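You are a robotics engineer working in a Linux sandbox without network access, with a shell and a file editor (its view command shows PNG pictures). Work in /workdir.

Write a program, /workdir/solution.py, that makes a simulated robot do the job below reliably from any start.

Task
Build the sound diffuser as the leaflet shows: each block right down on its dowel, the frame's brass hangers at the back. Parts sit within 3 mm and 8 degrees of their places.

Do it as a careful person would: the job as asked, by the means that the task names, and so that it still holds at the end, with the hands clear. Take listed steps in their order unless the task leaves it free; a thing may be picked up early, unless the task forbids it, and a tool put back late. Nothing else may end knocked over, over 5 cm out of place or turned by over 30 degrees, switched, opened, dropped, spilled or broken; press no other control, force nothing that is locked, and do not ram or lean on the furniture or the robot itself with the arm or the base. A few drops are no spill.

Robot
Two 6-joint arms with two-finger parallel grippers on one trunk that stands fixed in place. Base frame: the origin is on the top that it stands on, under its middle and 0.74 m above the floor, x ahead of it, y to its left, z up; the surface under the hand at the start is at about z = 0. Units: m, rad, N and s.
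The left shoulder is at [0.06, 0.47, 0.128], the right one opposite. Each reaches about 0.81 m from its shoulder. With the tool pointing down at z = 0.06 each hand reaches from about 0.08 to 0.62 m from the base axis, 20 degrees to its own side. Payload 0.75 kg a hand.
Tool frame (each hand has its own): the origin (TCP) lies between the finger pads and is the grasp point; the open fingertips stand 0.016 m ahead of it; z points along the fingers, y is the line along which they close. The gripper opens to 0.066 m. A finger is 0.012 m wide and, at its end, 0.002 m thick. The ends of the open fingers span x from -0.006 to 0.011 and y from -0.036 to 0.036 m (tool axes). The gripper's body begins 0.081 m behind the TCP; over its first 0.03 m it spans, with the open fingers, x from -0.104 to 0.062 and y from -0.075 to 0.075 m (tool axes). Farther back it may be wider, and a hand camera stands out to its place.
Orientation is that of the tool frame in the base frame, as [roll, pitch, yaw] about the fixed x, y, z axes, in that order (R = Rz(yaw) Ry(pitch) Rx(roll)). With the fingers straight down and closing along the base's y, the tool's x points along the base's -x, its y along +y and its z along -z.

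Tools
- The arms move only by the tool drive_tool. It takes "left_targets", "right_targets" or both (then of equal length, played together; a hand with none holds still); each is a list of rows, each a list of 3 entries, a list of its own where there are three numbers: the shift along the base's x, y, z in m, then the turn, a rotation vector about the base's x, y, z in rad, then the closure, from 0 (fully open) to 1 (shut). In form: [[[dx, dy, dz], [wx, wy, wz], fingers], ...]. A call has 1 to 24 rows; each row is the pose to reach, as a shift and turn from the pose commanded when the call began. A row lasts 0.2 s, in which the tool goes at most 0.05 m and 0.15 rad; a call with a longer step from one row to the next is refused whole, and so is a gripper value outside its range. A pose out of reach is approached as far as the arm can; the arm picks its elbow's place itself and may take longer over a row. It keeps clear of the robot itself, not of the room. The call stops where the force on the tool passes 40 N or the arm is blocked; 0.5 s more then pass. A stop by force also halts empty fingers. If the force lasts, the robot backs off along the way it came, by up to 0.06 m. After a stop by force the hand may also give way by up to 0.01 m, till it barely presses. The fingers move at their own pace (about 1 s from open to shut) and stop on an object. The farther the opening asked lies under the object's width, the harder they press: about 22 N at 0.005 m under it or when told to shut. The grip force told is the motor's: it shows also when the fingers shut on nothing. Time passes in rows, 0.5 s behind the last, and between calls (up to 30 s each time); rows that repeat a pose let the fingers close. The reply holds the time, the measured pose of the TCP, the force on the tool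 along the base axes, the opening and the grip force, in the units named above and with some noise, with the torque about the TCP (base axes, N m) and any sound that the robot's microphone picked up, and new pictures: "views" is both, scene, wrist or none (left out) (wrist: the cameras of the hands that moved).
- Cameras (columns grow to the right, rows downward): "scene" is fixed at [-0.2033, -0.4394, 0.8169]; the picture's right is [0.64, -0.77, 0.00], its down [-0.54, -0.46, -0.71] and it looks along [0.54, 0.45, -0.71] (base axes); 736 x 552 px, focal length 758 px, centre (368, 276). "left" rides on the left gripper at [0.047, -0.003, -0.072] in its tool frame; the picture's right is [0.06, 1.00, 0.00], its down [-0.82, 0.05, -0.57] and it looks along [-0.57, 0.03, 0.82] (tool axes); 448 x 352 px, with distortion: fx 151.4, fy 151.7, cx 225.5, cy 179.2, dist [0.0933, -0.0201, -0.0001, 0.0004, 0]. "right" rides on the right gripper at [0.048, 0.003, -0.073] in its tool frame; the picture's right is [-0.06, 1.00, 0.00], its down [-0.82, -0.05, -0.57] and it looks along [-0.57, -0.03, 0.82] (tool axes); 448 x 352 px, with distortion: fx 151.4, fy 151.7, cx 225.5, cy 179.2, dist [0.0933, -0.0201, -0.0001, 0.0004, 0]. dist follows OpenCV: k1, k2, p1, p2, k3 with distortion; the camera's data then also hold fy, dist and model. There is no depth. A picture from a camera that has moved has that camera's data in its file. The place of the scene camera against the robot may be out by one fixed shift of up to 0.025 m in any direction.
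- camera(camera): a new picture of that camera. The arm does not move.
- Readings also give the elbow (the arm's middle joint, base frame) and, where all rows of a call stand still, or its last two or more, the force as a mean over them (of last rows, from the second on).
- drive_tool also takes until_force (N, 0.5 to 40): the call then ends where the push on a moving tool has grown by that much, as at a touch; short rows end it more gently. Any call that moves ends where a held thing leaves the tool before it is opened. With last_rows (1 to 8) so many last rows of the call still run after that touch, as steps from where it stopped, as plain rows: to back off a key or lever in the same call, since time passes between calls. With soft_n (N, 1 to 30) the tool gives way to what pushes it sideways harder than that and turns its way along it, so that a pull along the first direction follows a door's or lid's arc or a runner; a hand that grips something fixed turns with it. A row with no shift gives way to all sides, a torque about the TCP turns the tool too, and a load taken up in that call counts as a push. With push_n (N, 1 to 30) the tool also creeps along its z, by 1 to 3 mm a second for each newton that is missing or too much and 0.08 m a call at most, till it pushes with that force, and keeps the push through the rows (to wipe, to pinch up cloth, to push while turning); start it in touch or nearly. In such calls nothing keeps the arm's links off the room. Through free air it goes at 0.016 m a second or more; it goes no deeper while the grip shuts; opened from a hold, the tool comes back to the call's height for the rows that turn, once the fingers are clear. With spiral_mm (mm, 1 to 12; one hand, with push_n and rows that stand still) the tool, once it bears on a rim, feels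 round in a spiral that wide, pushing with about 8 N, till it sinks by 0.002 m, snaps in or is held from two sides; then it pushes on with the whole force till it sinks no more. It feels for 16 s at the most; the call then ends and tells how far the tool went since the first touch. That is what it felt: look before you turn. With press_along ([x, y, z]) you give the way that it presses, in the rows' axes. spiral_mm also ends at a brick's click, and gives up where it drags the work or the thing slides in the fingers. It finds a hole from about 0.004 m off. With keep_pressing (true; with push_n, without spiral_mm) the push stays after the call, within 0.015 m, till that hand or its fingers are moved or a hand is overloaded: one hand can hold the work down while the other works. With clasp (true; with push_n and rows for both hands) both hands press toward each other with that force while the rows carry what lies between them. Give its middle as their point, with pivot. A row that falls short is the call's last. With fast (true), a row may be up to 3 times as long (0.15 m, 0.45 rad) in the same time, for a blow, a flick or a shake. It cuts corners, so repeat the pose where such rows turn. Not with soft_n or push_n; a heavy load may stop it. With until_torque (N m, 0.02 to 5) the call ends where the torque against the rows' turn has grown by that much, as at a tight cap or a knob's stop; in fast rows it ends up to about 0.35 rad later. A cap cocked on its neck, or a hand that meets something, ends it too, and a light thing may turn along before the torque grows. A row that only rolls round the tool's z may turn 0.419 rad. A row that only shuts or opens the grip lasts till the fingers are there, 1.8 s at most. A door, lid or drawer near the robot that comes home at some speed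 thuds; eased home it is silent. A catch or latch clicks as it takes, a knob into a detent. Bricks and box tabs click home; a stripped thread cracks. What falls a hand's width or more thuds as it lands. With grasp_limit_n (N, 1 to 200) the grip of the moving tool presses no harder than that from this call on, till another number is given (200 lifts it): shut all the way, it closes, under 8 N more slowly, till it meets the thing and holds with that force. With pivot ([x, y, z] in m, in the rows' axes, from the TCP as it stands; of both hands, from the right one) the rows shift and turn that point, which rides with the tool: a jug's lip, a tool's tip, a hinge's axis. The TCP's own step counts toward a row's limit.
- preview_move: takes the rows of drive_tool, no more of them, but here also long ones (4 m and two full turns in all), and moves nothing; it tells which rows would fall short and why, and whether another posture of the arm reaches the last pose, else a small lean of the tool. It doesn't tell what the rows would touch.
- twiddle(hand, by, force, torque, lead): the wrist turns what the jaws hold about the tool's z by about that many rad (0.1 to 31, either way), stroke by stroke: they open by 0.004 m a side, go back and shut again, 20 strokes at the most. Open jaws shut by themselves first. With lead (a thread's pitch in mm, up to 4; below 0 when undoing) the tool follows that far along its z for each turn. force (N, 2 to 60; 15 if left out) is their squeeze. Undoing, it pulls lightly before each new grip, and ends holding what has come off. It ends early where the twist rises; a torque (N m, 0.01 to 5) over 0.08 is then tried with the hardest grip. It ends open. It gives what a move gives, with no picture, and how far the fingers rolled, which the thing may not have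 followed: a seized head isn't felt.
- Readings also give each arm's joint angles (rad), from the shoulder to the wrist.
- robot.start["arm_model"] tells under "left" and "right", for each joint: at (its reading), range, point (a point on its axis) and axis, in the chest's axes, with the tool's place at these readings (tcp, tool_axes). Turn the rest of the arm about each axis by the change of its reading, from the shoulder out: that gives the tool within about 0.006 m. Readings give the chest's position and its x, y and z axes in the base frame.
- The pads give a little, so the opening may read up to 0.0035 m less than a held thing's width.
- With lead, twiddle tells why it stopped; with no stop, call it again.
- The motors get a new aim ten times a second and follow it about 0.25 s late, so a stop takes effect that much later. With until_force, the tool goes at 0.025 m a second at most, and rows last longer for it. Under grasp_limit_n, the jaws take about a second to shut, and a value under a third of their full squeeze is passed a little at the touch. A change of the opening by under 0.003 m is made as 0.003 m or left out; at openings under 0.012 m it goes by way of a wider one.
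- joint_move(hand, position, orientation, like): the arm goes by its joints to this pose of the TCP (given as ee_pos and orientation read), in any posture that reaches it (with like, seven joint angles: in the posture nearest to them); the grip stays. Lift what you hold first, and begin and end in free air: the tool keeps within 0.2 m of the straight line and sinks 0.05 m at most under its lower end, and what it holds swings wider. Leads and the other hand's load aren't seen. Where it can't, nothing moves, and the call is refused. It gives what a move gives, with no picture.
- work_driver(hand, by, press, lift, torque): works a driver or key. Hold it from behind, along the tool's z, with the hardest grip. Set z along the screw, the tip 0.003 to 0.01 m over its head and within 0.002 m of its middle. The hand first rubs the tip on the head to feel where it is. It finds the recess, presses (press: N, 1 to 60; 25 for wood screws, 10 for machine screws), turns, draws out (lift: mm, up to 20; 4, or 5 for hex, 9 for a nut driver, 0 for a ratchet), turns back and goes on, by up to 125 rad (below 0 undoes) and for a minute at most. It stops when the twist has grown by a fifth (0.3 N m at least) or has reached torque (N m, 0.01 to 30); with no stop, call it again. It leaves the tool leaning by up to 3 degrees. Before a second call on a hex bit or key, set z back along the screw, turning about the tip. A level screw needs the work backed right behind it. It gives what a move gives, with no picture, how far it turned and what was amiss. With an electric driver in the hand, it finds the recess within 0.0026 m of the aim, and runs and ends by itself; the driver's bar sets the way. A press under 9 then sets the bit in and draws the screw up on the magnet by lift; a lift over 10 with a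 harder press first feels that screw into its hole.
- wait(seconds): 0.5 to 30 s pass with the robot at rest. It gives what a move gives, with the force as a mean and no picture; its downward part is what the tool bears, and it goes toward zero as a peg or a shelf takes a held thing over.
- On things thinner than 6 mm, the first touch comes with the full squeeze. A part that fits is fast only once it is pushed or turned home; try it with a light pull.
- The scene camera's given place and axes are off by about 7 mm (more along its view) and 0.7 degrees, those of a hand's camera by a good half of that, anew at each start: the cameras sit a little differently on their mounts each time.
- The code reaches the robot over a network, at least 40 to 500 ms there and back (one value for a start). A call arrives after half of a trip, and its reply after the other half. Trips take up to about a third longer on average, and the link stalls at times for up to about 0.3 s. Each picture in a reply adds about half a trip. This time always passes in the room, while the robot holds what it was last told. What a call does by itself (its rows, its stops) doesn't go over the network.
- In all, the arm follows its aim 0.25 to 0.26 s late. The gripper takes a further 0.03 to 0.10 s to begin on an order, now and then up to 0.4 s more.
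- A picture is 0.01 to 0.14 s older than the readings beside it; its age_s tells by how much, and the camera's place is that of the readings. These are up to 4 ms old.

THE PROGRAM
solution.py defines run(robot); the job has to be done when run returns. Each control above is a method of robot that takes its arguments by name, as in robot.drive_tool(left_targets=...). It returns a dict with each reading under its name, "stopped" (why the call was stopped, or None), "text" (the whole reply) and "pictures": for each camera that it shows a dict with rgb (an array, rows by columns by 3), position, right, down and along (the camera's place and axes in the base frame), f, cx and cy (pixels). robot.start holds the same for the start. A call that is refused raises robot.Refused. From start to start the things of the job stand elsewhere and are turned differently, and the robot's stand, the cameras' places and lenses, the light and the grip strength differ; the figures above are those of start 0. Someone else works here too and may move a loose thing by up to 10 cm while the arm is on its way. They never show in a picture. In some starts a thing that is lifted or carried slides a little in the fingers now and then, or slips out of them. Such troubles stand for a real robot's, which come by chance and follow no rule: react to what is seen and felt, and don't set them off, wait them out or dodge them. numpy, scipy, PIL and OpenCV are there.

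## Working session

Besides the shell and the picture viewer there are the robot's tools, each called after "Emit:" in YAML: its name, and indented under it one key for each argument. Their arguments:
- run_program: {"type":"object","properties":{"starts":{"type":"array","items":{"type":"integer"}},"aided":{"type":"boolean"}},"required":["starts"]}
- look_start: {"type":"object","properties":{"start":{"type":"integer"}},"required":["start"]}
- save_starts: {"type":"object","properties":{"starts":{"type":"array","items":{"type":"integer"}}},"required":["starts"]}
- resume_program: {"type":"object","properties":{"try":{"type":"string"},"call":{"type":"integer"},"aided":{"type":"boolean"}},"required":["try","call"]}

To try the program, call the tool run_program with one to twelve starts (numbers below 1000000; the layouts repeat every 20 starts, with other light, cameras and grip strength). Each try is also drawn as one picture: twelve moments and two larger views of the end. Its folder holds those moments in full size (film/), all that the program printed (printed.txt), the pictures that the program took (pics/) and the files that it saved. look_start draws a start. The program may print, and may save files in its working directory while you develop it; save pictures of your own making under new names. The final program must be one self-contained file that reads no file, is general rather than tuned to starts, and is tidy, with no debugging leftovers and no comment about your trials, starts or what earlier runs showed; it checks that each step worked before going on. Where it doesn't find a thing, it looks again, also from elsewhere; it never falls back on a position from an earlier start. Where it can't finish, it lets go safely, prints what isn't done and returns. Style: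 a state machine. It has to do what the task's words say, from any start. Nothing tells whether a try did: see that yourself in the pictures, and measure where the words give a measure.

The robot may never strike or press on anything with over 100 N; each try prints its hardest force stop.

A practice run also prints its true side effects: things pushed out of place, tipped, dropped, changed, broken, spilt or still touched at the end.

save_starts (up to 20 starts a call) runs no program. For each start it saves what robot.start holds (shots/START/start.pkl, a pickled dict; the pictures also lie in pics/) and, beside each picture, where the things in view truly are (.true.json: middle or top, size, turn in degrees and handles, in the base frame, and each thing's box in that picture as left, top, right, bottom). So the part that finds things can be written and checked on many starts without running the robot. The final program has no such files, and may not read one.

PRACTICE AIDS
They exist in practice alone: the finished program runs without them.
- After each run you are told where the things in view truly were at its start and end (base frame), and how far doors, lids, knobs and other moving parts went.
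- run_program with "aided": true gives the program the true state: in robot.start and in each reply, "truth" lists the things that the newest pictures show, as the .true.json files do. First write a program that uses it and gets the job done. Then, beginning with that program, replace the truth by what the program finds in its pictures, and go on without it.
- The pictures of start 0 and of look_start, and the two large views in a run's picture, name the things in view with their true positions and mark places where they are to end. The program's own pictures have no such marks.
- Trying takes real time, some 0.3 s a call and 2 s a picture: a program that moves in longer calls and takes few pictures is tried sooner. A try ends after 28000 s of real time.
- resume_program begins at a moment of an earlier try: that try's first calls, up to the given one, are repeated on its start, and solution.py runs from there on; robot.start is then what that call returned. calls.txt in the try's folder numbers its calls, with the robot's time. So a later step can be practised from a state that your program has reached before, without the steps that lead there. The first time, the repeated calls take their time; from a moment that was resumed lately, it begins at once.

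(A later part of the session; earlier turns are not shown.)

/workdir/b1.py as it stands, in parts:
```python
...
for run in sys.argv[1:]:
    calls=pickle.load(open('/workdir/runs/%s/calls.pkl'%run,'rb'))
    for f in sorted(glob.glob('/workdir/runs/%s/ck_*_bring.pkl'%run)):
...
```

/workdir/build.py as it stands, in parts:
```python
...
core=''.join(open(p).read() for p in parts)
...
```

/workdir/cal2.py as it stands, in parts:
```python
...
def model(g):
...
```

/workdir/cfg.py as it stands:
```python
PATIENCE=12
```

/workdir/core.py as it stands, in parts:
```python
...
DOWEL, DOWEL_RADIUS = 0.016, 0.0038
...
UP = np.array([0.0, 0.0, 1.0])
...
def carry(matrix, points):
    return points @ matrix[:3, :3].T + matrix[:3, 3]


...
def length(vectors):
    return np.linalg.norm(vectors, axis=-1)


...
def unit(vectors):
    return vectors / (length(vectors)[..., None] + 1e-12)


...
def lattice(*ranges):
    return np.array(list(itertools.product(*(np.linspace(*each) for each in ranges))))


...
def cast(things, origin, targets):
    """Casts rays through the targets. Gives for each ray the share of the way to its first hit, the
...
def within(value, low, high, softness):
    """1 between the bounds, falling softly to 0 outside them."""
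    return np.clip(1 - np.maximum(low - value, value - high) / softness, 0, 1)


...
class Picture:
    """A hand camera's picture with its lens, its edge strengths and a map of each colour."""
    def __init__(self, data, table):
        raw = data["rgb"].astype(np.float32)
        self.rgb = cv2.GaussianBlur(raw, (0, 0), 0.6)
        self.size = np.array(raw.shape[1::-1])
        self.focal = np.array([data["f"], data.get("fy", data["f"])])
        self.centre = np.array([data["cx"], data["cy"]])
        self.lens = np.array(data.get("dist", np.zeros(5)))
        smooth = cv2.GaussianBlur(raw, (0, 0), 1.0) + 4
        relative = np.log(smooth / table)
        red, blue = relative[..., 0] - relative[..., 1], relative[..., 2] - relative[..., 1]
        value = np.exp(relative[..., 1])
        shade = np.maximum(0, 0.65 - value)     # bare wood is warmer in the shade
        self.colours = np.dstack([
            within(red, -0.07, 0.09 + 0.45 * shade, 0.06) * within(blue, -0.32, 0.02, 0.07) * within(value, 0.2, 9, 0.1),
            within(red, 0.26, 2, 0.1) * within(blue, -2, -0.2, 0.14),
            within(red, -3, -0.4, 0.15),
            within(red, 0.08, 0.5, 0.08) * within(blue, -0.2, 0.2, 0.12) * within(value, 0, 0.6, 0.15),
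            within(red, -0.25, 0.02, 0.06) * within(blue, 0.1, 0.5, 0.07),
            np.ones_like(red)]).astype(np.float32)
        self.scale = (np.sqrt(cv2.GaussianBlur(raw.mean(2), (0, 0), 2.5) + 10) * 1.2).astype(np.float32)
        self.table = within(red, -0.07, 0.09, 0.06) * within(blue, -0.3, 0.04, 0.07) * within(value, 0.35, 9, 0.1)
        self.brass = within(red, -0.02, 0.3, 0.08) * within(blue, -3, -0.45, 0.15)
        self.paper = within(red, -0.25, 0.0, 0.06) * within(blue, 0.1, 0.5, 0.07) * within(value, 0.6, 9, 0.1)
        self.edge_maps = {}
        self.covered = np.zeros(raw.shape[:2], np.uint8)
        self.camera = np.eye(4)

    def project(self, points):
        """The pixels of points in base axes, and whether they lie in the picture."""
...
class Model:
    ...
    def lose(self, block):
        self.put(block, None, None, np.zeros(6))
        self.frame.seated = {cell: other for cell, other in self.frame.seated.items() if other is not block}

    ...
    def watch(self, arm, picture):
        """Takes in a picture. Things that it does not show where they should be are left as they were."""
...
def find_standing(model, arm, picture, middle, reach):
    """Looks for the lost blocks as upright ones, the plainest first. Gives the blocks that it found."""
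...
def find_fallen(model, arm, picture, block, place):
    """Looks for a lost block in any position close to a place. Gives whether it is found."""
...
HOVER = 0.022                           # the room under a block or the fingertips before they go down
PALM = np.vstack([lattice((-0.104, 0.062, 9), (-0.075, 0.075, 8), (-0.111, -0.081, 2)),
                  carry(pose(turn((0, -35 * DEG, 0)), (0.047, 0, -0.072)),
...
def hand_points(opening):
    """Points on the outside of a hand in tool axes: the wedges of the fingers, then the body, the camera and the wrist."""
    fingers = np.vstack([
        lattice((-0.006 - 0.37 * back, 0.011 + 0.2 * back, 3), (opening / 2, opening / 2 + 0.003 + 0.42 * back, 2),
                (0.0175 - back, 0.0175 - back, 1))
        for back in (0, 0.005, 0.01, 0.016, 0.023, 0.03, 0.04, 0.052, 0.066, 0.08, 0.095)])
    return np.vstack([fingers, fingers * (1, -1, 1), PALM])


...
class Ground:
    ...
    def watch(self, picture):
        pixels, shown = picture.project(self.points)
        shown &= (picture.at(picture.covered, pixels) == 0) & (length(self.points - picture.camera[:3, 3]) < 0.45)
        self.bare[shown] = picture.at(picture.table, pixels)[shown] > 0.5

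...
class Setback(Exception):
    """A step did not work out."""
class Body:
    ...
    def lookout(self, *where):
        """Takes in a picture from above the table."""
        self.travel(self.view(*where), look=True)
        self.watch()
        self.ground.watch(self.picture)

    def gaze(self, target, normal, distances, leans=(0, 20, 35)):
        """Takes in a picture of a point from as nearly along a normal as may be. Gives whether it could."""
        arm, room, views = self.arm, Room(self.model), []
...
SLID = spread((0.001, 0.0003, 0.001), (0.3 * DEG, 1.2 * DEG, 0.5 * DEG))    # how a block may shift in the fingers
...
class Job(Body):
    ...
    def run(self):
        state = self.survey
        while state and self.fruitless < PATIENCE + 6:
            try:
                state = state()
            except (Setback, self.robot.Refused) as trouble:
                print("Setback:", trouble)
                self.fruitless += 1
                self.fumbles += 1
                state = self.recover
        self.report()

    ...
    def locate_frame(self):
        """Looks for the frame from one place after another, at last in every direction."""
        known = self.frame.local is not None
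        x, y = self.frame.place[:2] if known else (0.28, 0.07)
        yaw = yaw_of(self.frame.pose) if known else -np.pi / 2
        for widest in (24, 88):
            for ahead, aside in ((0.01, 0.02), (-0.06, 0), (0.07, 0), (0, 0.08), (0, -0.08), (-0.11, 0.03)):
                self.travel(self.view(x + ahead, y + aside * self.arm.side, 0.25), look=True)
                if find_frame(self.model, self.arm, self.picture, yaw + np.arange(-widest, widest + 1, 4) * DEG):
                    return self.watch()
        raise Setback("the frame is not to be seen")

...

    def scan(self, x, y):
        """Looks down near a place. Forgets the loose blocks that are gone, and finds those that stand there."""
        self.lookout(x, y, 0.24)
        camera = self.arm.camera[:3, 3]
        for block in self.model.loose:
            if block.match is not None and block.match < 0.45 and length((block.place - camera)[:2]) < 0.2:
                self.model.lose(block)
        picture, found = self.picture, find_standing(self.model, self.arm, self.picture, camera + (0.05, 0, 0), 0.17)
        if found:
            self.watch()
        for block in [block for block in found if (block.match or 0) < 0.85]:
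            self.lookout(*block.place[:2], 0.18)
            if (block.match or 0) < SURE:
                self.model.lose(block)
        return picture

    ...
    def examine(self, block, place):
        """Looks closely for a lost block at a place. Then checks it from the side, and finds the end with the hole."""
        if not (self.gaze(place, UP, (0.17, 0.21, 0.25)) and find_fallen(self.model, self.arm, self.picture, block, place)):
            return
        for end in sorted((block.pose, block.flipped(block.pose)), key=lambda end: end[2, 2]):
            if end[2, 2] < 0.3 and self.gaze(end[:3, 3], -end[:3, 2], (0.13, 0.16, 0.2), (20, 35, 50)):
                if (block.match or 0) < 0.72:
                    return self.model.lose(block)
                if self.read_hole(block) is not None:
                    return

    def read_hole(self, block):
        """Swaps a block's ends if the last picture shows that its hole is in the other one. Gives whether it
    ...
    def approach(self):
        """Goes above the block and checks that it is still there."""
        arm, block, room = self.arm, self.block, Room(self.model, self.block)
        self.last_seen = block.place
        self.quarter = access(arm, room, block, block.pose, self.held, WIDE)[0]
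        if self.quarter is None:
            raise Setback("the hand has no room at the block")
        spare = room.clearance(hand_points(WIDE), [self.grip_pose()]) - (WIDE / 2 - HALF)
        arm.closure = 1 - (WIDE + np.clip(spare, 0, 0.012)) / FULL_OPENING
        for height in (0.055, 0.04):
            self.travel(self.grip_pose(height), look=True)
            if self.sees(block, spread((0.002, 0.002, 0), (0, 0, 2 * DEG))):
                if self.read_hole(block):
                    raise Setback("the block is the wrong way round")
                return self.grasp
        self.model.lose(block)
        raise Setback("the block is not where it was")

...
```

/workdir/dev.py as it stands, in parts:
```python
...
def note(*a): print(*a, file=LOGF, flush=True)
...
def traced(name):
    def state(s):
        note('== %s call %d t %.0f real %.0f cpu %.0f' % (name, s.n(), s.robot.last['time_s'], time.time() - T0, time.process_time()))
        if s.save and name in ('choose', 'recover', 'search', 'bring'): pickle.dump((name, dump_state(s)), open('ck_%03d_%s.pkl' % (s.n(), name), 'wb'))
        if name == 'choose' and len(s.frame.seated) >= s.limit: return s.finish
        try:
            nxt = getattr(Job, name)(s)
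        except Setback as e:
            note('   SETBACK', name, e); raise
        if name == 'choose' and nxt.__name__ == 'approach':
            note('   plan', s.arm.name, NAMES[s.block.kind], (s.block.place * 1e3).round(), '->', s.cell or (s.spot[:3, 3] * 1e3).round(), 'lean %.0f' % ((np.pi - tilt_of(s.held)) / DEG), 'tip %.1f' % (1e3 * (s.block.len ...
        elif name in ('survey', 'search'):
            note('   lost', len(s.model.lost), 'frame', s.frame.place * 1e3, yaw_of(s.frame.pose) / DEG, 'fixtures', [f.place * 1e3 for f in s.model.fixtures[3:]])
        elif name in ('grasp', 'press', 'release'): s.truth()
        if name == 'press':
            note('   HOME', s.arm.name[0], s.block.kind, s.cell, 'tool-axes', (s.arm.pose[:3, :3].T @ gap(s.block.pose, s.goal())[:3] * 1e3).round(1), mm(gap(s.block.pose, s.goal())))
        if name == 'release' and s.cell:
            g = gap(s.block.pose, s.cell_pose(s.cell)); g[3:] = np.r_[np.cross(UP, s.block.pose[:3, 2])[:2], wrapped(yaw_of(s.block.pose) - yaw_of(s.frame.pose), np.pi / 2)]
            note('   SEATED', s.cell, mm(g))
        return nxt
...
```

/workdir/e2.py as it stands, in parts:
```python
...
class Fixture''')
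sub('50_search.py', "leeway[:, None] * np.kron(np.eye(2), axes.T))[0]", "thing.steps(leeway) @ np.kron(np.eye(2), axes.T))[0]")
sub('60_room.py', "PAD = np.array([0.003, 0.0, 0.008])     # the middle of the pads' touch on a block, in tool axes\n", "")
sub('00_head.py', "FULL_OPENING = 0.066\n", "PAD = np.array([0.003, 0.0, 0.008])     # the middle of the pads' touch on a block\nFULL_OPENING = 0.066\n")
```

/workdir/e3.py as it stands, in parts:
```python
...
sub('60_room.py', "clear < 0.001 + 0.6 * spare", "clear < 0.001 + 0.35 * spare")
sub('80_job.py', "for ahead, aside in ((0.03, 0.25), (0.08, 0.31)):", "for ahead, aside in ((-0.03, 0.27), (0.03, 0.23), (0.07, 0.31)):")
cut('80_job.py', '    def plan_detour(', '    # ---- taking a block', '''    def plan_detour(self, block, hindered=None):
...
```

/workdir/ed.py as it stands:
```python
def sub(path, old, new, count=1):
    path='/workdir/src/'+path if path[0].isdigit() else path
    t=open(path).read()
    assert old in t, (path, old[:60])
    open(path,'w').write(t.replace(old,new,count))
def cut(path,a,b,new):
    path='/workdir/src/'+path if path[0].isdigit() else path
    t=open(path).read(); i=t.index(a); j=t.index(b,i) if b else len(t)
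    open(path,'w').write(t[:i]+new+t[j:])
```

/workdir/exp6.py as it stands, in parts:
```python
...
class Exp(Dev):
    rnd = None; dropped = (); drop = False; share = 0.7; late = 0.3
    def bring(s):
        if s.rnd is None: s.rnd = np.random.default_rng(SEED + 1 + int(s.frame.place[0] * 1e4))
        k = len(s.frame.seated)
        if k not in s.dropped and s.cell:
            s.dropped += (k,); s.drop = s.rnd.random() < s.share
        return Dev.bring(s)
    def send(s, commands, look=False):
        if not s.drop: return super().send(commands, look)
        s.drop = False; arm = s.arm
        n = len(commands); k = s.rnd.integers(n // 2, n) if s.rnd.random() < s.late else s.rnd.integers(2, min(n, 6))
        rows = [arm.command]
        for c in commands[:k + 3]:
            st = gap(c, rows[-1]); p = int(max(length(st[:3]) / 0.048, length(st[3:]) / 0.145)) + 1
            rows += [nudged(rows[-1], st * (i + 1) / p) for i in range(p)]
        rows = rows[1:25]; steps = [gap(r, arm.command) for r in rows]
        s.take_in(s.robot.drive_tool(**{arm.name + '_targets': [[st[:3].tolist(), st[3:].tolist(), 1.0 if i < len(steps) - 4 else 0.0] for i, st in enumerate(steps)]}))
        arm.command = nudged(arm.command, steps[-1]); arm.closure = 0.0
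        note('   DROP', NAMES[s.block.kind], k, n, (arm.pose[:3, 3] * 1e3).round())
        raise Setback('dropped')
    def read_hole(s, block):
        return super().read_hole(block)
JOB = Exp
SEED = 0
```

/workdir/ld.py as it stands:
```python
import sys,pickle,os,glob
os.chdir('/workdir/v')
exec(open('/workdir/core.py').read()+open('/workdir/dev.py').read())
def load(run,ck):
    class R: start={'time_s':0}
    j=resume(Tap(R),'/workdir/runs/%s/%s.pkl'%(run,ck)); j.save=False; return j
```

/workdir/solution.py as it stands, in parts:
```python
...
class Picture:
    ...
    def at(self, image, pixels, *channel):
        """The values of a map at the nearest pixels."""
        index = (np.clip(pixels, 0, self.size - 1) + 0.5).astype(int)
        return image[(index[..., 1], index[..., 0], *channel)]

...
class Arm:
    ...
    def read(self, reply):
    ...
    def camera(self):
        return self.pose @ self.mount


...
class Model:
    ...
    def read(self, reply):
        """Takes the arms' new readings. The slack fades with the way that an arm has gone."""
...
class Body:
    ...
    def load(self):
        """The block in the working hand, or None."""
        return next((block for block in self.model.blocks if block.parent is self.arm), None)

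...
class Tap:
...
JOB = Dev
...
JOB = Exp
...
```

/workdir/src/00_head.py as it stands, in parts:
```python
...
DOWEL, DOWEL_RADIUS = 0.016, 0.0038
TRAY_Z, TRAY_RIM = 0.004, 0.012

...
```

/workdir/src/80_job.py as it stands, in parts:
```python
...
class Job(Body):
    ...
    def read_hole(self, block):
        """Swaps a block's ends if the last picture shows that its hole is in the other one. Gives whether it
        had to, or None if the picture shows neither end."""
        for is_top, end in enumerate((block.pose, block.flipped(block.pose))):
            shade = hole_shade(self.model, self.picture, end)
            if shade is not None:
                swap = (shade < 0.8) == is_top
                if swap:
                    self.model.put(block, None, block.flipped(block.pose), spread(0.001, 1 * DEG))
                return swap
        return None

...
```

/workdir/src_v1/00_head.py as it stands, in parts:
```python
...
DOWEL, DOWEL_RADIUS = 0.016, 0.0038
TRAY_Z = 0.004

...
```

View /workdir/v/a.png

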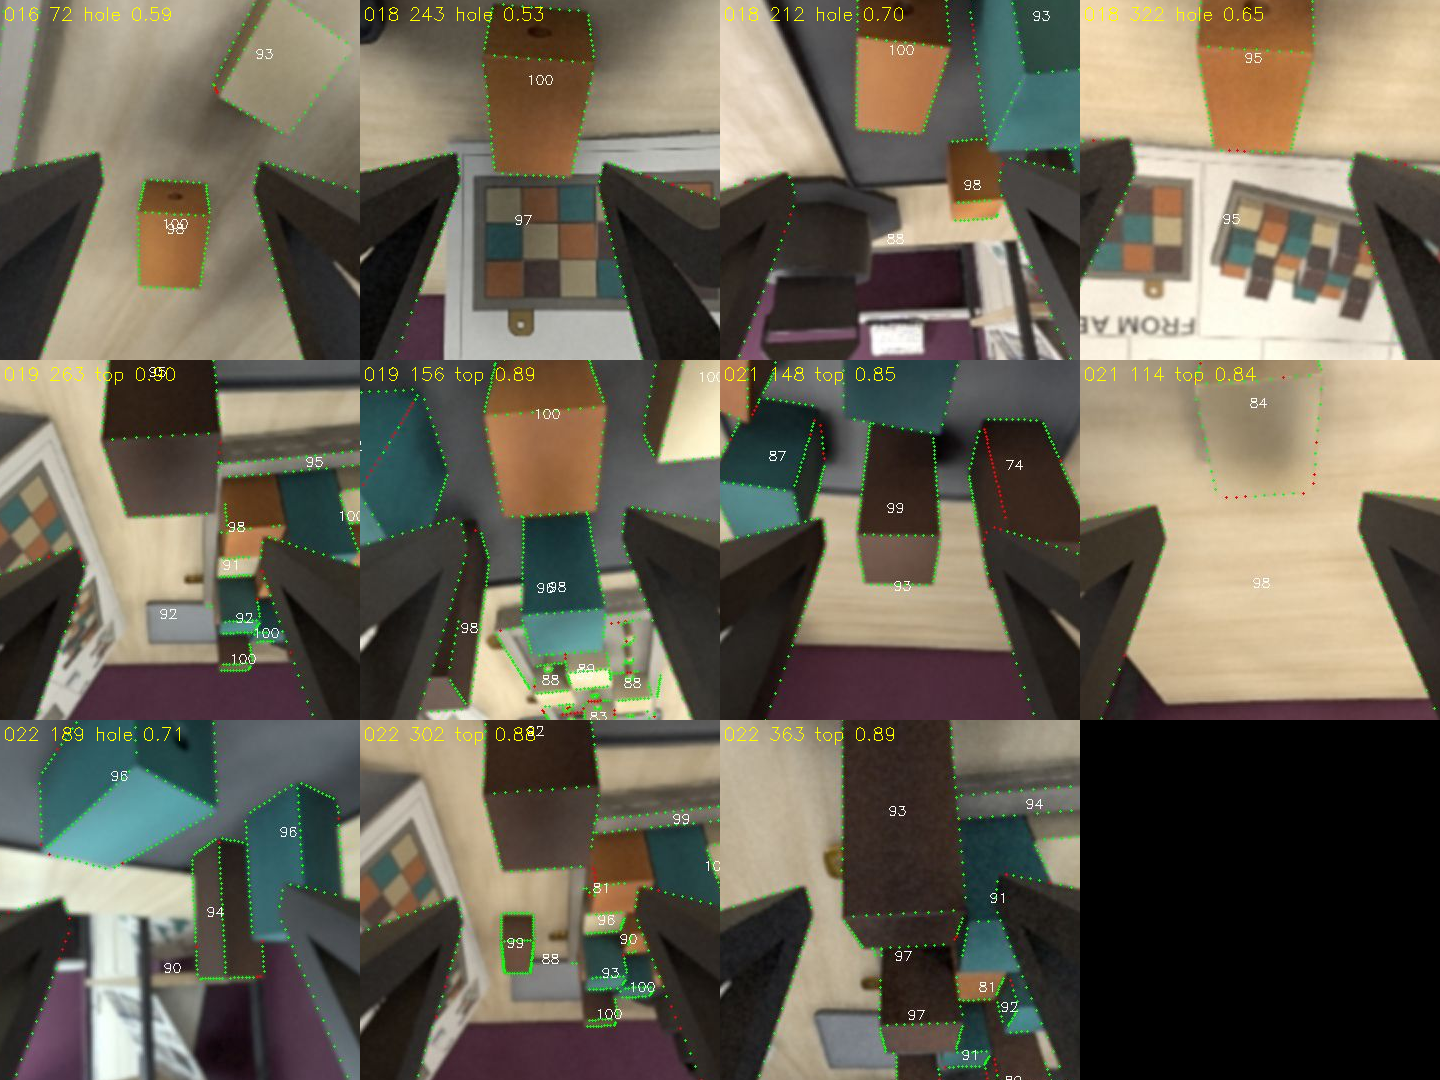

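```bash
cd /workdir; cat rp.py; nproc; cat > h1.py <<'EOF'
import sys,pickle,os
run=sys.argv[1]; os.makedirs('/workdir/v/'+run,exist_ok=True); os.chdir('/workdir/v/'+run)
exec(open('/workdir/runs/%s/solution.py'%run).read())
calls=pickle.load(open('/workdir/runs/%s/calls.pkl'%run,'rb'))
old=hole_shade; OUT=[]
def hole_shade(model,picture,at):
    r=old(model,picture,at)
    if r is not None: OUT.append((r,picture.rgb.astype(np.float16),picture.camera.copy(),picture.focal,picture.centre,picture.lens,at.copy()))
    return r
class R: pass
tap=Tap(R,calls); job=JOB(tap); job.save=False
try: job.run()
except Exception as e: print(run,repr(e))
pickle.dump(OUT,open('holes.pkl','wb')); print(run,len(OUT),len(tap.calls),len(calls))
EOF
export OMP_NUM_THREADS=1 OPENBLAS_NUM_THREADS=1; for r in 022_start21 022_start22 021_start23 018_start4 018_start6 021_start19; do python3 h1.py $r 2>&1 | tail -1 & done; wait
```

```text
# offline replay: rp.py RUN [checkpoint]  (logs and overlays go to v/)
import sys,pickle,os,glob
os.chdir('/workdir/v')
exec(open('/workdir/core.py').read()+open('/workdir/dev.py').read())
d='/workdir/runs/'+sys.argv[1]
calls=pickle.load(open(d+'/calls.pkl','rb'))
if len(sys.argv)>2:
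    n=int(sys.argv[2].split('_')[1]); first=int(sorted(glob.glob(d+'/ck_*'))[0].split('ck_')[1].split('_')[0]) if 'arm_model' not in calls[0] else 0
    k=n-first; last=int(sys.argv[3])-first if len(sys.argv)>3 else 10**6
    tap=Tap(None,[calls[k][2] if k else calls[0]]+calls[k+1:last+1]); job=resume(tap,d+'/'+sys.argv[2]+'.pkl')
else:
    tap=Tap(None,calls); job=Dev(tap)
try: job.run()
except AttributeError as e: print('end',e) if 'NoneType' in str(e) and 'drive_tool' in str(e) else traceback.print_exc()
2
FileNotFoundError: [Errno 2] No such file or directory: '/workdir/runs/<function run at 0x7feab2cec220>/calls.pkl'
FileNotFoundError: [Errno 2] No such file or directory: '/workdir/runs/<function run at 0x7ffb31807ec0>/calls.pkl'
FileNotFoundError: [Errno 2] No such file or directory: '/workdir/runs/<function run at 0x7f0408c97ec0>/calls.pkl'
FileNotFoundError: [Errno 2] No such file or directory: '/workdir/runs/<function run at 0x7f5fe7f28220>/calls.pkl'
FileNotFoundError: [Errno 2] No such file or directory: '/workdir/runs/<function run at 0x7fe762604040>/calls.pkl'
FileNotFoundError: [Errno 2] No such file or directory: '/workdir/runs/<function run at 0x7fe7d65b4040>/calls.pkl'
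```

```bash
cd /workdir; sed -i 's/\brun\b=sys/RN=sys/; s/+run,/+RN,/g; s/+run)/+RN)/; s/%run/%RN/g; s/print(run/print(RN/g' h1.py; export OMP_NUM_THREADS=1 OPENBLAS_NUM_THREADS=1; (for r in 022_start21 021_start23 018_start4; do python3 h1.py $r 2>&1 | tail -1; done) & (for r in 022_start22 018_start6 021_start19; do python3 h1.py $r 2>&1 | tail -1; done); wait
```

```text
022_start21 60 438 439
022_start22 60 434 435
021_start23 44 413 414
018_start6 46 334 335
018_start4 60 357 358
Still running in the background as job /tmp/bash_jobs.1000/9c70acce3bfc (pid 5428).
```

```bash
cd /workdir; sleep 20; cat > h2.py <<'EOF'
exec(open('/workdir/ld.py').read())
R=[]
for f in glob.glob('/workdir/v/0*/holes.pkl'):
    for r,rgb,cam,foc,cen,lens,at in pickle.load(open(f,'rb')):
        p=Picture.__new__(Picture); p.rgb=rgb.astype(np.float32); p.camera=cam; p.focal=foc; p.centre=cen; p.lens=lens; p.size=np.array(rgb.shape[1::-1])
        ang=np.arange(12)*np.pi/6; c=np.c_[np.cos(ang),np.sin(ang),0*ang]; o=[r]
        for rad,q in ((.0075,25),(.0075,50),(.009,25),(.009,50)):
            mids=lattice((-.002,.002,3),(-.002,.002,3),(0,0,1))
            light=p.at(p.rgb,p.project(carry(at,mids[:,None]+np.r_[c*.0015,c*rad]))[0]).sum(-1)
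            o.append((light[:,:12].mean(1)/np.percentile(light[:,12:],q,axis=1)).min())
        R.append(o)
R=np.unique(np.array(R).round(3),axis=0); h=R[:,0]<.8
print(h.sum(),(~h).sum()); print(np.sort(R[h],0)[-5:].T); print(np.sort(R[~h],0)[:5].T)
EOF
python3 h2.py
```

```text
13 145
[[0.41 0.53 0.65 0.7  0.71]
 [0.34 0.34 0.42 0.47 0.47]
 [0.32 0.33 0.38 0.43 0.46]
 [0.34 0.34 0.42 0.47 0.47]
 [0.32 0.33 0.39 0.43 0.46]]
[[0.84 0.88 0.92 0.93 0.94]
 [0.95 0.96 0.96 0.97 0.98]
 [0.89 0.92 0.92 0.92 0.93]
 [0.92 0.96 0.96 0.96 0.97]
 [0.85 0.89 0.9  0.92 0.93]]
```

```bash
cd /workdir; cat > e4.py <<'EOF'
from ed import *
cut('50_search.py', 'def hole_shade(', None, '''def shows_hole(model, picture, end):
    """Whether the picture shows a hole in the end of a block at this pose; None if that end doesn't show."""
    eye, angles = picture.camera[:3, 3], np.arange(12) * np.pi / 6
    circle = np.c_[np.cos(angles), np.sin(angles), 0 * angles]
    middles = lattice((-0.002, 0.002, 3), (-0.002, 0.002, 3), (0, 0, 1))
    points = carry(end, middles[:, None] + np.r_[circle * 0.0015, circle * 0.0075]).reshape(-1, 3)
    pixels, shown = picture.project(points)
    shown &= (cast(model.things, eye, points)[0] > 0.99) & (picture.at(picture.covered, pixels) == 0)
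    slant = unit(eye - end[:3, 3]) @ -end[:3, 2]
    if not shown.all() or slant * 2 * DOWEL_RADIUS * picture.focal[0] / length(eye - end[:3, 3]) < 3:
        return None
    light = picture.at(picture.rgb, pixels).sum(1).reshape(len(middles), 2, -1)
    return (light[:, 0].mean(1) < 0.75 * np.percentile(light[:, 1], 25, axis=1)).any()
''')
sub('80_job.py', '''            shade = hole_shade(self.model, self.picture, end)
            if shade is not None:
                swap = (shade < 0.8) == is_top
''', '''            hole = shows_hole(self.model, self.picture, end)
            if hole is not None:
                swap = hole == is_top
''')
sub('dev.py', 'hole_shade', 'shows_hole')
EOF
python3 e4.py; python3 build.py
```

```text
(no output)
```

Emit:
look_start:
  start: 13

```text
time_s: 0.0
left_ee_pos: [0.3436, 0.0757, 0.2145]
left_orientation: [3.129, -0.008, 3.136]
left_contact_force: [0.2, -0.5, -0.6]
left_torque: [0.03, 0.01, 0.01]
left_opening: 0.066
left_grasp_force: 0.1
left_joint angles: [0.948, 0.487, 0.0, 0.92, 0.0, 1.751, 0.941]
left_elbow: [0.173, 0.3131, 0.3652]
right_ee_pos: [0.2973, -0.1906, 0.291]
right_orientation: [-3.133, -0.009, -3.137]
right_contact_force: [0.2, 0.5, 0.4]
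right_torque: [-0.01, 0.02, -0.03]
right_opening: 0.066
right_grasp_force: 0.0
right_joint angles: [0.866, 0.056, 0.0, 1.29, 0.002, 1.808, 0.86]
right_elbow: [0.1099, -0.412, 0.424]
chest position: [0.0001, -0.0001, 0.1282]
chest axes: [[1.0, 0.0004, 0.0], [-0.0004, 1.0, 0.0], [0.0, 0.0, 1.0]]
pictures: runs/023_start13/pics/000_scene.png, runs/023_start13/pics/000_right.png, runs/023_start13/pics/000_left.png
```

View /workdir/runs/023_start13/pics/000_scene.png

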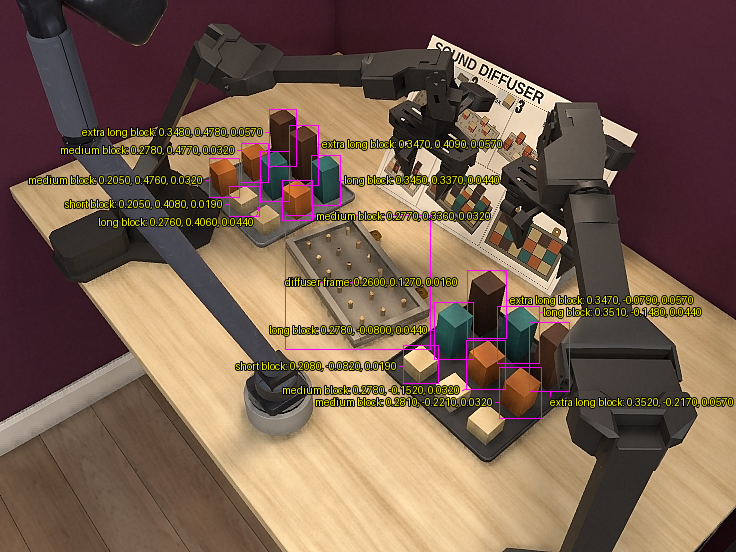

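```bash
cd /workdir; ls shots/13 shots/13/pics; python3 -c "
import json,glob
for f in sorted(glob.glob('shots/13/pics/*scene*true.json')+glob.glob('shots/13/*scene*true.json')): print(open(f).read()[:900])
"
```

```text
shots/13:
pics
start.pkl

shots/13/pics:
000_left.json
000_left.png
000_left.true.json
000_right.json
000_right.png
000_right.true.json
000_scene.json
000_scene.png
000_scene.true.json
{"time_s": 0.0, "things": [{"name": "diffuser frame", "centre": [0.26, 0.127, 0.016], "size": [0.26, 0.168, 0.031], "yaw": -100.0, "tilt": 0, "foot_top_z": [0.0, 0.031], "box": [285, 215, 430, 349]}, {"name": "extra long block", "centre": [0.348, 0.478, 0.057], "size": [0.038, 0.038, 0.105], "yaw": -89.0, "tilt": 0, "foot_top_z": [0.004, 0.109], "box": [269, 109, 296, 166]}, {"name": "extra long block", "centre": [0.347, -0.079, 0.057], "size": [0.038, 0.038, 0.105], "yaw": -94.0, "tilt": 0, "foot_top_z": [0.004, 0.109], "box": [467, 270, 506, 338]}, {"name": "extra long block", "centre": [0.347, 0.409, 0.057], "size": [0.038, 0.038, 0.105], "yaw": -88.0, "tilt": 0, "foot_top_z": [0.004, 0.109], "box": [289, 125, 318, 185]}, {"name": "long block", "centre": [0.351, -0.148, 0.044], "size": [0.038, 0.038, 0.08], "yaw": -94.0, "tilt": 0, "foot_top_z": [0.004, 0.084], "box": [497, 306, 539, 
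```

```bash
cd /workdir; python3 - <<'EOF'
import glob,re,numpy as np
np.set_printoptions(precision=2,suppress=True,linewidth=200)
rows=[]
for f in sorted(glob.glob('runs/019*/cols.npy')+glob.glob('runs/02*/cols.npy')):
    c=np.load(f); r=[]
    for k in range(4):
        for top in (1,0):
            s=c[(c[:,0]==k)&((c[:,1]>.5)==top)]; r.append((s[:,5]>.5).mean())
    rows.append(r); 
    if min(r)<.9: print(f[5:17],np.array(r))
print(np.min(rows,0),np.mean(rows,0))
c=np.vstack([np.load(f) for f in glob.glob('runs/019*/cols.npy')+glob.glob('runs/02*/cols.npy')])
for k in range(4):
    for top in (1,0):
        s=c[(c[:,0]==k)&((c[:,1]>.5)==top)]; print(k,top,len(s),*[np.percentile(s[:,j],[1,5,50,95,99]) for j in (2,3,4)])
for f in sorted(glob.glob('runs/019_start[289]/log.txt')+glob.glob('runs/020*/log.txt')):
    st='';o=[]
    for l in open(f):
        if l.startswith('=='): st=l.split()[1]
        if 'WATCH' in l:
            m=[x for x in re.findall(r' ([smlxSMLX]\d+)',l) if int(x[1:])<35]
            if m: o.append('%s%s:%s'%(st[:2],l.split()[0],','.join(m)))
    print(f[5:16],len(o),' '.join(o[:14]))
EOF
```

```text
020_start31/ [0.98 0.97 0.9  0.98 0.99 0.94 0.9  0.97]
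[0.98 0.96 0.9  0.97 0.99 0.93 0.9  0.95] [0.99 0.98 0.95 0.98 1.   0.96 0.96 0.97]
0 1 19404 [-0.06 -0.03  0.    0.04  0.11] [-0.13 -0.11 -0.05  0.01  0.03] [0.25 0.41 0.9  1.29 1.42]
0 0 15563 [-0.05 -0.03  0.03  0.17  0.25] [-0.3  -0.25 -0.09 -0.    0.04] [0.14 0.22 0.45 0.77 0.88]
1 1 17761 [0.23 0.31 0.39 0.46 0.51] [-0.67 -0.55 -0.36 -0.13 -0.03] [0.15 0.24 0.55 0.78 0.86]
1 0 13210 [0.14 0.35 0.45 0.58 0.7 ] [-0.76 -0.69 -0.54 -0.31 -0.09] [0.08 0.13 0.29 0.46 0.54]
2 1 13175 [-0.96 -0.85 -0.67 -0.49 -0.41] [0.18 0.19 0.23 0.28 0.31] [0.11 0.23 0.58 0.82 0.89]
2 0 12553 [-1.03 -0.94 -0.75 -0.35 -0.01] [-0.04  0.04  0.21  0.28  0.3 ] [0.09 0.14 0.31 0.47 0.53]
3 1 7821 [0.   0.05 0.18 0.29 0.37] [-0.06 -0.03  0.05  0.15  0.19] [0.09 0.13 0.31 0.48 0.56]
3 0 9718 [-0.13  0.17  0.26  0.39  0.47] [-0.24 -0.17 -0.06  0.08  0.2 ] [0.04 0.08 0.17 0.26 0.3 ]
019_start2/ 3 in51:x29 pr53:x28 br301:M29
019_start8/ 2 in170:S16 br296:M27
019_start9/ 6 in239:S32 in241:S32 pr243:S23 br300:M33 in311:L22 pr313:L19
020_start12 3 su7:s27 pr221:M34 gr294:X13
020_start13 1 su7:s30,s10
020_start15 4 pr163:M25 in294:L30 in296:L26 pr298:L28
020_start16 2 su7:s31,s30 su8:s20
020_start17 5 re52:x28 in180:x8 in303:L27 pr305:L25 re307:L34
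020_start25 1 pr69:l25
020_start27 3 su7:s14 br187:S22 br304:M31
020_start31 4 br282:M22 in283:M27 in289:M12 pr294:M14
```

```bash
cd /workdir; python3 - <<'EOF'
import glob,re
o=[]
for f in sorted(glob.glob('runs/019*/log.txt')+glob.glob('runs/020*/log.txt')+glob.glob('runs/014*/log.txt')):
    st=''
    for l in open(f):
        if l.startswith('=='): st=l.split()[1]
        if 'WATCH' in l and st=='approach': o+=[(int(x[1:]),x[0],f[5:16],l.split()[0]) for x in re.findall(r' ([smlx]\d+)',l)]
print(len(o),sorted(o)[:12])
EOF
awk 'length>120 {print FILENAME": "FNR": "length}' src/*.py
```

```text
1275 [(51, 'x', '019_start7/', '221'), (52, 'x', '019_start7/', '262'), (53, 'x', '019_start7/', '272'), (54, 'x', '019_start7/', '197'), (54, 'x', '020_start15', '42'), (56, 'x', '019_start2/', '162'), (57, 'x', '019_start7/', '130'), (57, 'x', '019_start7/', '231'), (58, 'x', '019_start7/', '209'), (58, 'x', '020_start16', '170'), (60, 'l', '020_start13', '79'), (60, 'x', '014_start3/', '156')]
src/20_picture.py: 34: 121
src/60_room.py: 14: 123
src/80_job.py: 117: 124
```

```bash
cd /workdir; cat > e5.py <<'EOF'
from ed import *
sub('80_job.py', '''        camera = self.arm.camera[:3, 3]
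        for block in self.model.loose:
            if block.match is not None and block.match < 0.45 and length((block.place - camera)[:2]) < 0.2:
                self.model.lose(block)
        picture, found = self.picture, find_standing(self.model, self.arm, self.picture, camera + (0.05, 0, 0), 0.17)
''', '''        self.forget_missing()
        picture = self.picture
        found = find_standing(self.model, self.arm, picture, picture.camera[:3, 3] + (0.05, 0, 0), 0.17)
''')
sub('80_job.py', '''    def scan(self, x, y):''', '''    def forget_missing(self):
        """Forgets the loose blocks near the hand that the last picture should show and doesn't. Gives them."""
        missing = [block for block in self.model.loose if block.match is not None and block.match < 0.42
                   and length((block.place - self.arm.camera[:3, 3])[:2]) < 0.2]
        for block in missing:
            self.model.lose(block)
        return missing

    def scan(self, x, y):''')
sub('80_job.py', '''                    raise Setback("the block is the wrong way round")
''', '''                    raise Setback("the block is the wrong way round")
                if self.forget_missing():
                    raise Setback("another block is not where it was")
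''')
sub('80_job.py', '''        """Goes above the block and checks that it is still there."""''', '''        """Goes above the block and checks that it and its neighbours are still there."""''')
sub('80_job.py', '''        if not (self.gaze(place, UP, (0.17, 0.21, 0.25)) and find_fallen(self.model, self.arm, self.picture, block, place)):
            return
''', '''        if not (self.gaze(place, UP, (0.17, 0.21, 0.25))
                and find_fallen(self.model, self.arm, self.picture, block, place)):
            return
''')
sub('80_job.py', '''                if (block.match or 0) < 0.72:
                    return self.model.lose(block)
                if self.read_hole(block) is not None:
                    return
''', '''                if (block.match or 0) < 0.72:
                    self.model.lose(block)
                    return
                if self.read_hole(block) is not None:
                    return
''')
sub('80_job.py', '''                    return self.watch()
        raise Setback("the frame is not to be seen")''', '''                    self.watch()
                    return
        raise Setback("the frame is not to be seen")''')
sub('80_job.py', '''        self.watch()
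        if not [self.shown(self.block, scale * SLID, 0.88) for scale in (4, 10)][-1]:
            raise''', '''        self.watch()
        for scale in (4, 10):
            seen = self.shown(self.block, scale * SLID, enough=0.88)
        if not seen:
            raise''')
sub('20_picture.py', '''            within(red, -0.07, 0.09 + 0.45 * shade, 0.06) * within(blue, -0.32, 0.02, 0.07) * within(value, 0.2, 9, 0.1),
''', '''            within(red, -0.07, 0.09 + 0.45 * shade, 0.06) * within(blue, -0.32, 0.02, 0.07)
            * within(value, 0.2, 9, 0.1),
''')
sub('60_room.py', '''"""Points on the outside of a hand in tool axes: the wedges of the fingers, then the body, the camera and the wrist."""''', '''"""Points on the outside of a hand in tool axes: the wedges of the fingers, then the rest."""''')
sub('60_room.py', '''PALM = np.vstack(''', '''# Points on the gripper's body, the camera and the wrist, in tool axes.
PALM = np.vstack(''')
sub('80_job.py', "except (Setback, self.robot.Refused) as trouble:", "except (Setback, self.robot.Refused, ValueError) as trouble:")
sub('dev.py', '''        except Setback as e:
            note('   SETBACK', name, e); raise''', '''        except Setback as e:
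            note('   SETBACK', name, e); raise
        except Exception:
            note(traceback.format_exc()); raise''')
EOF
python3 e5.py; awk 'length>120 {print FILENAME": "FNR": "length}' src/*.py; python3 build.py; python3 - <<'EOF'
import ast,collections
src=open('/workdir/core.py').read(); t=ast.parse(src)
names=collections.Counter(n.id for n in ast.walk(t) if isinstance(n,ast.Name)); attrs=collections.Counter(n.attr for n in ast.walk(t) if isinstance(n,ast.Attribute))
for n in ast.walk(t):
    if isinstance(n,(ast.FunctionDef,ast.ClassDef)) and not n.name.startswith('__') and names[n.name]+attrs[n.name]==0: print('unused',n.name)
    if isinstance(n,ast.FunctionDef):
        st={x.id for x in ast.walk(n) if isinstance(x,ast.Name) and isinstance(x.ctx,ast.Store)}|{a.arg for a in n.args.args}; ld={x.id for x in ast.walk(n) if isinstance(x,ast.Name) and isinstance(x.ctx,ast.Load)}
        if st-ld-{'_','self'}: print(n.name,'unused local',st-ld-{'_','self'})
for n in t.body:
    if isinstance(n,ast.Assign):
        for x in ast.walk(n.targets[0]):
            if isinstance(x,ast.Name) and names[x.id]<2: print('unused const',x.id)
ld=collections.Counter(n.attr for n in ast.walk(t) if isinstance(n,ast.Attribute) and isinstance(n.ctx,ast.Load))
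print({n.attr for n in ast.walk(t) if isinstance(n,ast.Attribute) and isinstance(n.ctx,ast.Store) and not ld[n.attr]})
EOF
```

```text
unused const TRAY_RIM
set()
```

```bash
cd /workdir; python3 - <<'EOF'
from ed import *
sub('00_head.py', "TRAY_Z, TRAY_RIM = 0.004, 0.012", "TRAY_Z = 0.004")
EOF
python3 build.py dev.py exp6.py cfg.py; sed -i 's/^SEED = 0/SEED = 5/' solution.py; sed -i 's/share = 0.7; late = 0.3/share = 0.3; late = 0.25/' solution.py
```

```text
(no output)
```

Emit:
run_program:
  starts: [30,34,28,29]
  aided: true

```text
start 30: the program ran to its end; ended at 1430 s after 535 calls; force stops 0; side effects: none; picture: runs/024_start30/film.png
truly, at the start (base frame, m): diffuser frame middle [0.288, 0.112, 0.016], turned 97.0 degrees; extra long block middle [0.391, 0.461, 0.057], turned -86.0 degrees; extra long block middle [0.392, -0.095, 0.057], turned -94.0 degrees; extra long block middle [0.394, 0.392, 0.057], turned -84.0 degrees; long block middle [0.396, -0.165, 0.044], turned -94.0 degrees; long block middle [0.397, 0.321, 0.044], turned -91.0 degrees; extra long block middle [0.397, -0.233, 0.057], turned -90.0 degrees; medium block middle [0.32, 0.456, 0.032], turned -90.0 degrees; long block middle [0.323, -0.096, 0.044], turned -91.0 degrees; long block middle [0.323, 0.385, 0.044], turned -92.0 degrees; medium block middle [0.323, -0.168, 0.032], turned -94.0 degrees; medium block middle [0.329, 0.316, 0.032], turned -83.0 degrees; medium block middle [0.326, -0.237, 0.032], turned -86.0 degrees; short block middle [0.254, -0.098, 0.019], turned -90.0 degrees; short block middle [0.252, 0.382, 0.019], turned -83.0 degrees; short block middle [0.256, -0.168, 0.019], turned -94.0 degrees
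truly, at the end (base frame, m): diffuser frame middle [0.311, 0.119, 0.016], turned -91.0 degrees; extra long block middle [0.259, 0.178, 0.068], turned 88.0 degrees; extra long block middle [0.298, 0.138, 0.068], turned 89.0 degrees; extra long block middle [0.338, 0.216, 0.068], turned -90.0 degrees; long block middle [0.259, 0.099, 0.055], turned 0.0 degrees; long block middle [0.338, 0.138, 0.055], turned -90.0 degrees; extra long block middle [0.337, 0.06, 0.068], turned -1.0 degrees; medium block middle [0.338, 0.177, 0.043], turned -90.0 degrees; long block middle [0.297, 0.021, 0.055], turned -90.0 degrees; long block middle [0.299, 0.178, 0.055], turned -91.0 degrees; medium block middle [0.336, 0.02, 0.043], turned -1.0 degrees; medium block middle [0.298, 0.099, 0.043], turned 89.0 degrees; medium block middle [0.258, 0.06, 0.043], turned 0.0 degrees; medium block middle [0.26, 0.217, 0.043], turned -91.0 degrees; short block middle [0.258, 0.021, 0.03], turned -1.0 degrees; short block middle [0.299, 0.216, 0.03], turned 89.0 degrees
Setback: dropped
Setback: dropped
Setback: dropped
Setback: dropped
Setback: dropped
Setback: the block is not in the fingers as it was
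Setback: dropped
Setback: dropped
Setback: dropped
Setback: dropped
Setback: dropped
Setback: the block is not where it was
The diffuser is built.
seated 18 calls 535

start 34: the program ran to its end; ended at 787 s after 271 calls; force stops 1, the hardest at 57 N; side effects: none; picture: runs/024_start34/film.png
truly, at the start (base frame, m): diffuser frame middle [0.28, 0.06, 0.016], turned -90.0 degrees; extra long block middle [0.348, 0.405, 0.057], turned -87.0 degrees; extra long block middle [0.352, -0.142, 0.057], turned -99.0 degrees; extra long block middle [0.35, 0.336, 0.057], turned -85.0 degrees; long block middle [0.35, -0.211, 0.044], turned -99.0 degrees; long block middle [0.351, 0.265, 0.044], turned -92.0 degrees; extra long block middle [0.346, -0.28, 0.057], turned -95.0 degrees; medium block middle [0.277, 0.401, 0.032], turned -91.0 degrees; long block middle [0.283, -0.137, 0.044], turned -96.0 degrees; long block middle [0.279, 0.33, 0.044], turned -94.0 degrees; medium block middle [0.277, -0.209, 0.032], turned -99.0 degrees; medium block middle [0.283, 0.261, 0.032], turned -84.0 degrees; medium block middle [0.275, -0.278, 0.032], turned -90.0 degrees; medium block middle [0.205, 0.397, 0.032], turned -92.0 degrees; short block middle [0.214, -0.134, 0.019], turned -95.0 degrees; short block middle [0.208, 0.329, 0.019], turned -84.0 degrees
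truly, at the end (base frame, m): diffuser frame middle [0.279, 0.058, 0.016], turned -90.0 degrees; extra long block middle [0.348, 0.405, 0.057], turned -87.0 degrees; extra long block middle [0.352, -0.142, 0.057], turned -99.0 degrees; extra long block middle [0.35, 0.336, 0.057], turned -85.0 degrees; long block middle [0.351, -0.211, 0.044], turned -98.0 degrees; long block middle [0.351, 0.265, 0.044], turned -92.0 degrees; extra long block middle [0.346, -0.28, 0.057], turned -95.0 degrees; medium block middle [0.277, 0.401, 0.032], turned -91.0 degrees; long block middle [0.283, -0.137, 0.044], turned -96.0 degrees; long block middle [0.279, 0.33, 0.044], turned -94.0 degrees; medium block middle [0.1, -0.109, 0.028], turned 97.0 degrees; medium block middle [0.283, 0.261, 0.032], turned -84.0 degrees; medium block middle [0.394, -0.391, 0.028], turned -111.0 degrees; medium block middle [0.205, 0.397, 0.032], turned -92.0 degrees; short block middle [0.306, 0.039, 0.03], turned 0.0 degrees; short block middle [0.227, 0.077, 0.03], turned 178.0 degrees
Setback: dropped
Setback: dropped
Setback: dropped
Setback: the left arm was stopped: stopped in row 5 (left hand): the force on the tool passed its limit at 57 N (the readings are from after the stop) (hand on the other arm); the commanded pose is now the measured one
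Setback: the fingers have missed the block
Setback: the block is not where it was
Setback: the block is not in the fingers as it was
Setback: the block is not in the fingers as it was
Setback: the block is not in the fingers as it was
Setback: the block is not in the fingers as it was
Setback: the block is not in the fingers as it was
Setback: the block is not where it was
Setback: the frame is not where it was
Setback: the frame is not where it was
Setback: the frame is not where it was
Not done: 5 of the medium blocks.
Not done: 4 of the long blocks.
Not done: 4 of the extra long blocks.
The diffuser has not passed the last look.
seated 5 calls 271

start 28: the program ran to its end; ended at 332 s after 126 calls; force stops 0; side effects: none; picture: runs/024_start28/film.png
truly, at the start (base frame, m): diffuser frame middle [0.309, 0.109, 0.016], turned -85.0 degrees; extra long block middle [0.391, 0.454, 0.057], turned -87.0 degrees; extra long block middle [0.379, -0.106, 0.057], turned -13.0 degrees; extra long block middle [0.393, 0.385, 0.057], turned -85.0 degrees; long block middle [0.391, -0.185, 0.044], turned -97.0 degrees; long block middle [0.395, 0.314, 0.044], turned -92.0 degrees; extra long block middle [0.389, -0.254, 0.057], turned -93.0 degrees; medium block middle [0.321, 0.45, 0.032], turned -91.0 degrees; long block middle [0.322, -0.113, 0.044], turned -94.0 degrees; long block middle [0.322, 0.379, 0.044], turned -93.0 degrees; medium block middle [0.318, -0.185, 0.032], turned -97.0 degrees; medium block middle [0.326, 0.31, 0.032], turned -84.0 degrees; medium block middle [0.318, -0.254, 0.032], turned -89.0 degrees; medium block middle [0.248, 0.446, 0.032], turned -92.0 degrees; short block middle [0.253, -0.111, 0.019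], turned -93.0 degrees; short block middle [0.251, 0.378, 0.019], turned -84.0 degrees
truly, at the end (base frame, m): diffuser frame middle [0.309, 0.11, 0.016], turned -85.0 degrees; extra long block middle [0.391, 0.454, 0.057], turned -87.0 degrees; extra long block middle [0.379, -0.106, 0.057], turned -13.0 degrees; extra long block middle [0.393, 0.385, 0.057], turned -85.0 degrees; long block middle [0.391, -0.185, 0.044], turned -97.0 degrees; long block middle [0.394, 0.314, 0.044], turned -92.0 degrees; extra long block middle [0.389, -0.254, 0.057], turned -93.0 degrees; medium block middle [0.321, 0.45, 0.032], turned -91.0 degrees; long block middle [0.322, -0.113, 0.044], turned -94.0 degrees; long block middle [0.322, 0.379, 0.044], turned -93.0 degrees; medium block middle [0.318, -0.185, 0.032], turned -97.0 degrees; medium block middle [0.326, 0.31, 0.032], turned -84.0 degrees; medium block middle [0.318, -0.254, 0.032], turned -89.0 degrees; medium block middle [0.248, 0.446, 0.032], turned -92.0 degrees; short block middle [0.301, 0.05, 0.03], turned 5.0 degrees; short block middle [0.288, 0.206, 0.03], turned -175.0 degrees
Setback: dropped
Setback: dropped
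Setback: the block is the wrong way round
Setback: dropped
Setback: no arm gets at the short block
Setback: the block is the wrong way round
Setback: no arm gets at the short block
Setback: the block is the wrong way round
Setback: no arm gets at the short block
Setback: the block is the wrong way round
Setback: no arm gets at the short block
Setback: the block is the wrong way round
Not done: 1 of the short blocks.
Not done: 5 of the medium blocks.
Not done: 4 of the long blocks.
Not done: 4 of the extra long blocks.
The diffuser has not passed the last look.
seated 4 calls 126

start 29: the program ran to its end; ended at 1659 s after 569 calls; force stops 0; side effects: none; picture: runs/024_start29/film.png
truly, at the start (base frame, m): diffuser frame middle [0.322, 0.102, 0.016], turned -92.0 degrees; extra long block middle [0.387, 0.463, 0.057], turned -85.0 degrees; extra long block middle [0.399, -0.101, 0.057], turned -95.0 degrees; extra long block middle [0.392, 0.394, 0.057], turned -83.0 degrees; long block middle [0.402, -0.17, 0.044], turned -95.0 degrees; long block middle [0.396, 0.323, 0.044], turned -90.0 degrees; extra long block middle [0.401, -0.238, 0.057], turned -92.0 degrees; medium block middle [0.317, 0.456, 0.032], turned -89.0 degrees; long block middle [0.317, -0.101, 0.044], turned 7.0 degrees; long block middle [0.321, 0.385, 0.044], turned -91.0 degrees; medium block middle [0.329, -0.172, 0.032], turned -95.0 degrees; medium block middle [0.328, 0.316, 0.032], turned -82.0 degrees; medium block middle [0.336, -0.256, 0.032], turned 73.0 degrees; medium block middle [0.245, 0.449, 0.032], turned -90.0 degrees; short block middle [0.261, -0.1, 0.019], turned -91.0 degrees; short block middle [0.25, 0.381, 0.019], turned -82.0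 degrees
truly, at the end (base frame, m): diffuser frame middle [0.322, 0.102, 0.016], turned -92.0 degrees; extra long block middle [0.352, 0.198, 0.068], turned -92.0 degrees; extra long block middle [0.346, 0.042, 0.068], turned -92.0 degrees; extra long block middle [0.272, 0.162, 0.068], turned -93.0 degrees; long block middle [0.305, 0.005, 0.055], turned 178.0 degrees; long block middle [0.349, 0.12, 0.055], turned -92.0 degrees; extra long block middle [0.31, 0.122, 0.068], turned -2.0 degrees; medium block middle [0.351, 0.159, 0.043], turned -92.0 degrees; long block middle [0.269, 0.084, 0.055], turned 88.0 degrees; long block middle [0.312, 0.161, 0.055], turned -92.0 degrees; medium block middle [0.344, 0.003, 0.043], turned 88.0 degrees; medium block middle [0.309, 0.082, 0.043], turned 178.0 degrees; medium block middle [0.268, 0.045, 0.043], turned 178.0 degrees; medium block middle [0.274, 0.202, 0.043], turned -92.0 degrees; short block middle [0.307, 0.044, 0.03], turned -2.0 degrees; short block middle [0.313, 0.2, 0.03], turned 178.0 degrees
Setback: the block is not between the fingers
Setback: another block is not where it was
Setback: dropped
Setback: dropped
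Setback: the block is the wrong way round
Setback: dropped
Setback: the block is not where it was
Setback: the block is not between the fingers
Setback: the block is not between the fingers
Setback: the block is not between the fingers
Setback: the block is not where it was
Setback: the block is not where it was
Setback: the block is not between the fingers
Setback: the block is not where it was
Setback: the block is not where it was
Setback: the block is not where it was
Setback: the block is not in the fingers as it was
Setback: the block is not in the fingers as it was
Setback: the block is not in the fingers as it was
Setback: the block is not where it was put
Setback: dropped
Setback: dropped
Setback: dropped
Setback: dropped
The diffuser is built.
seated 18 calls 569
```

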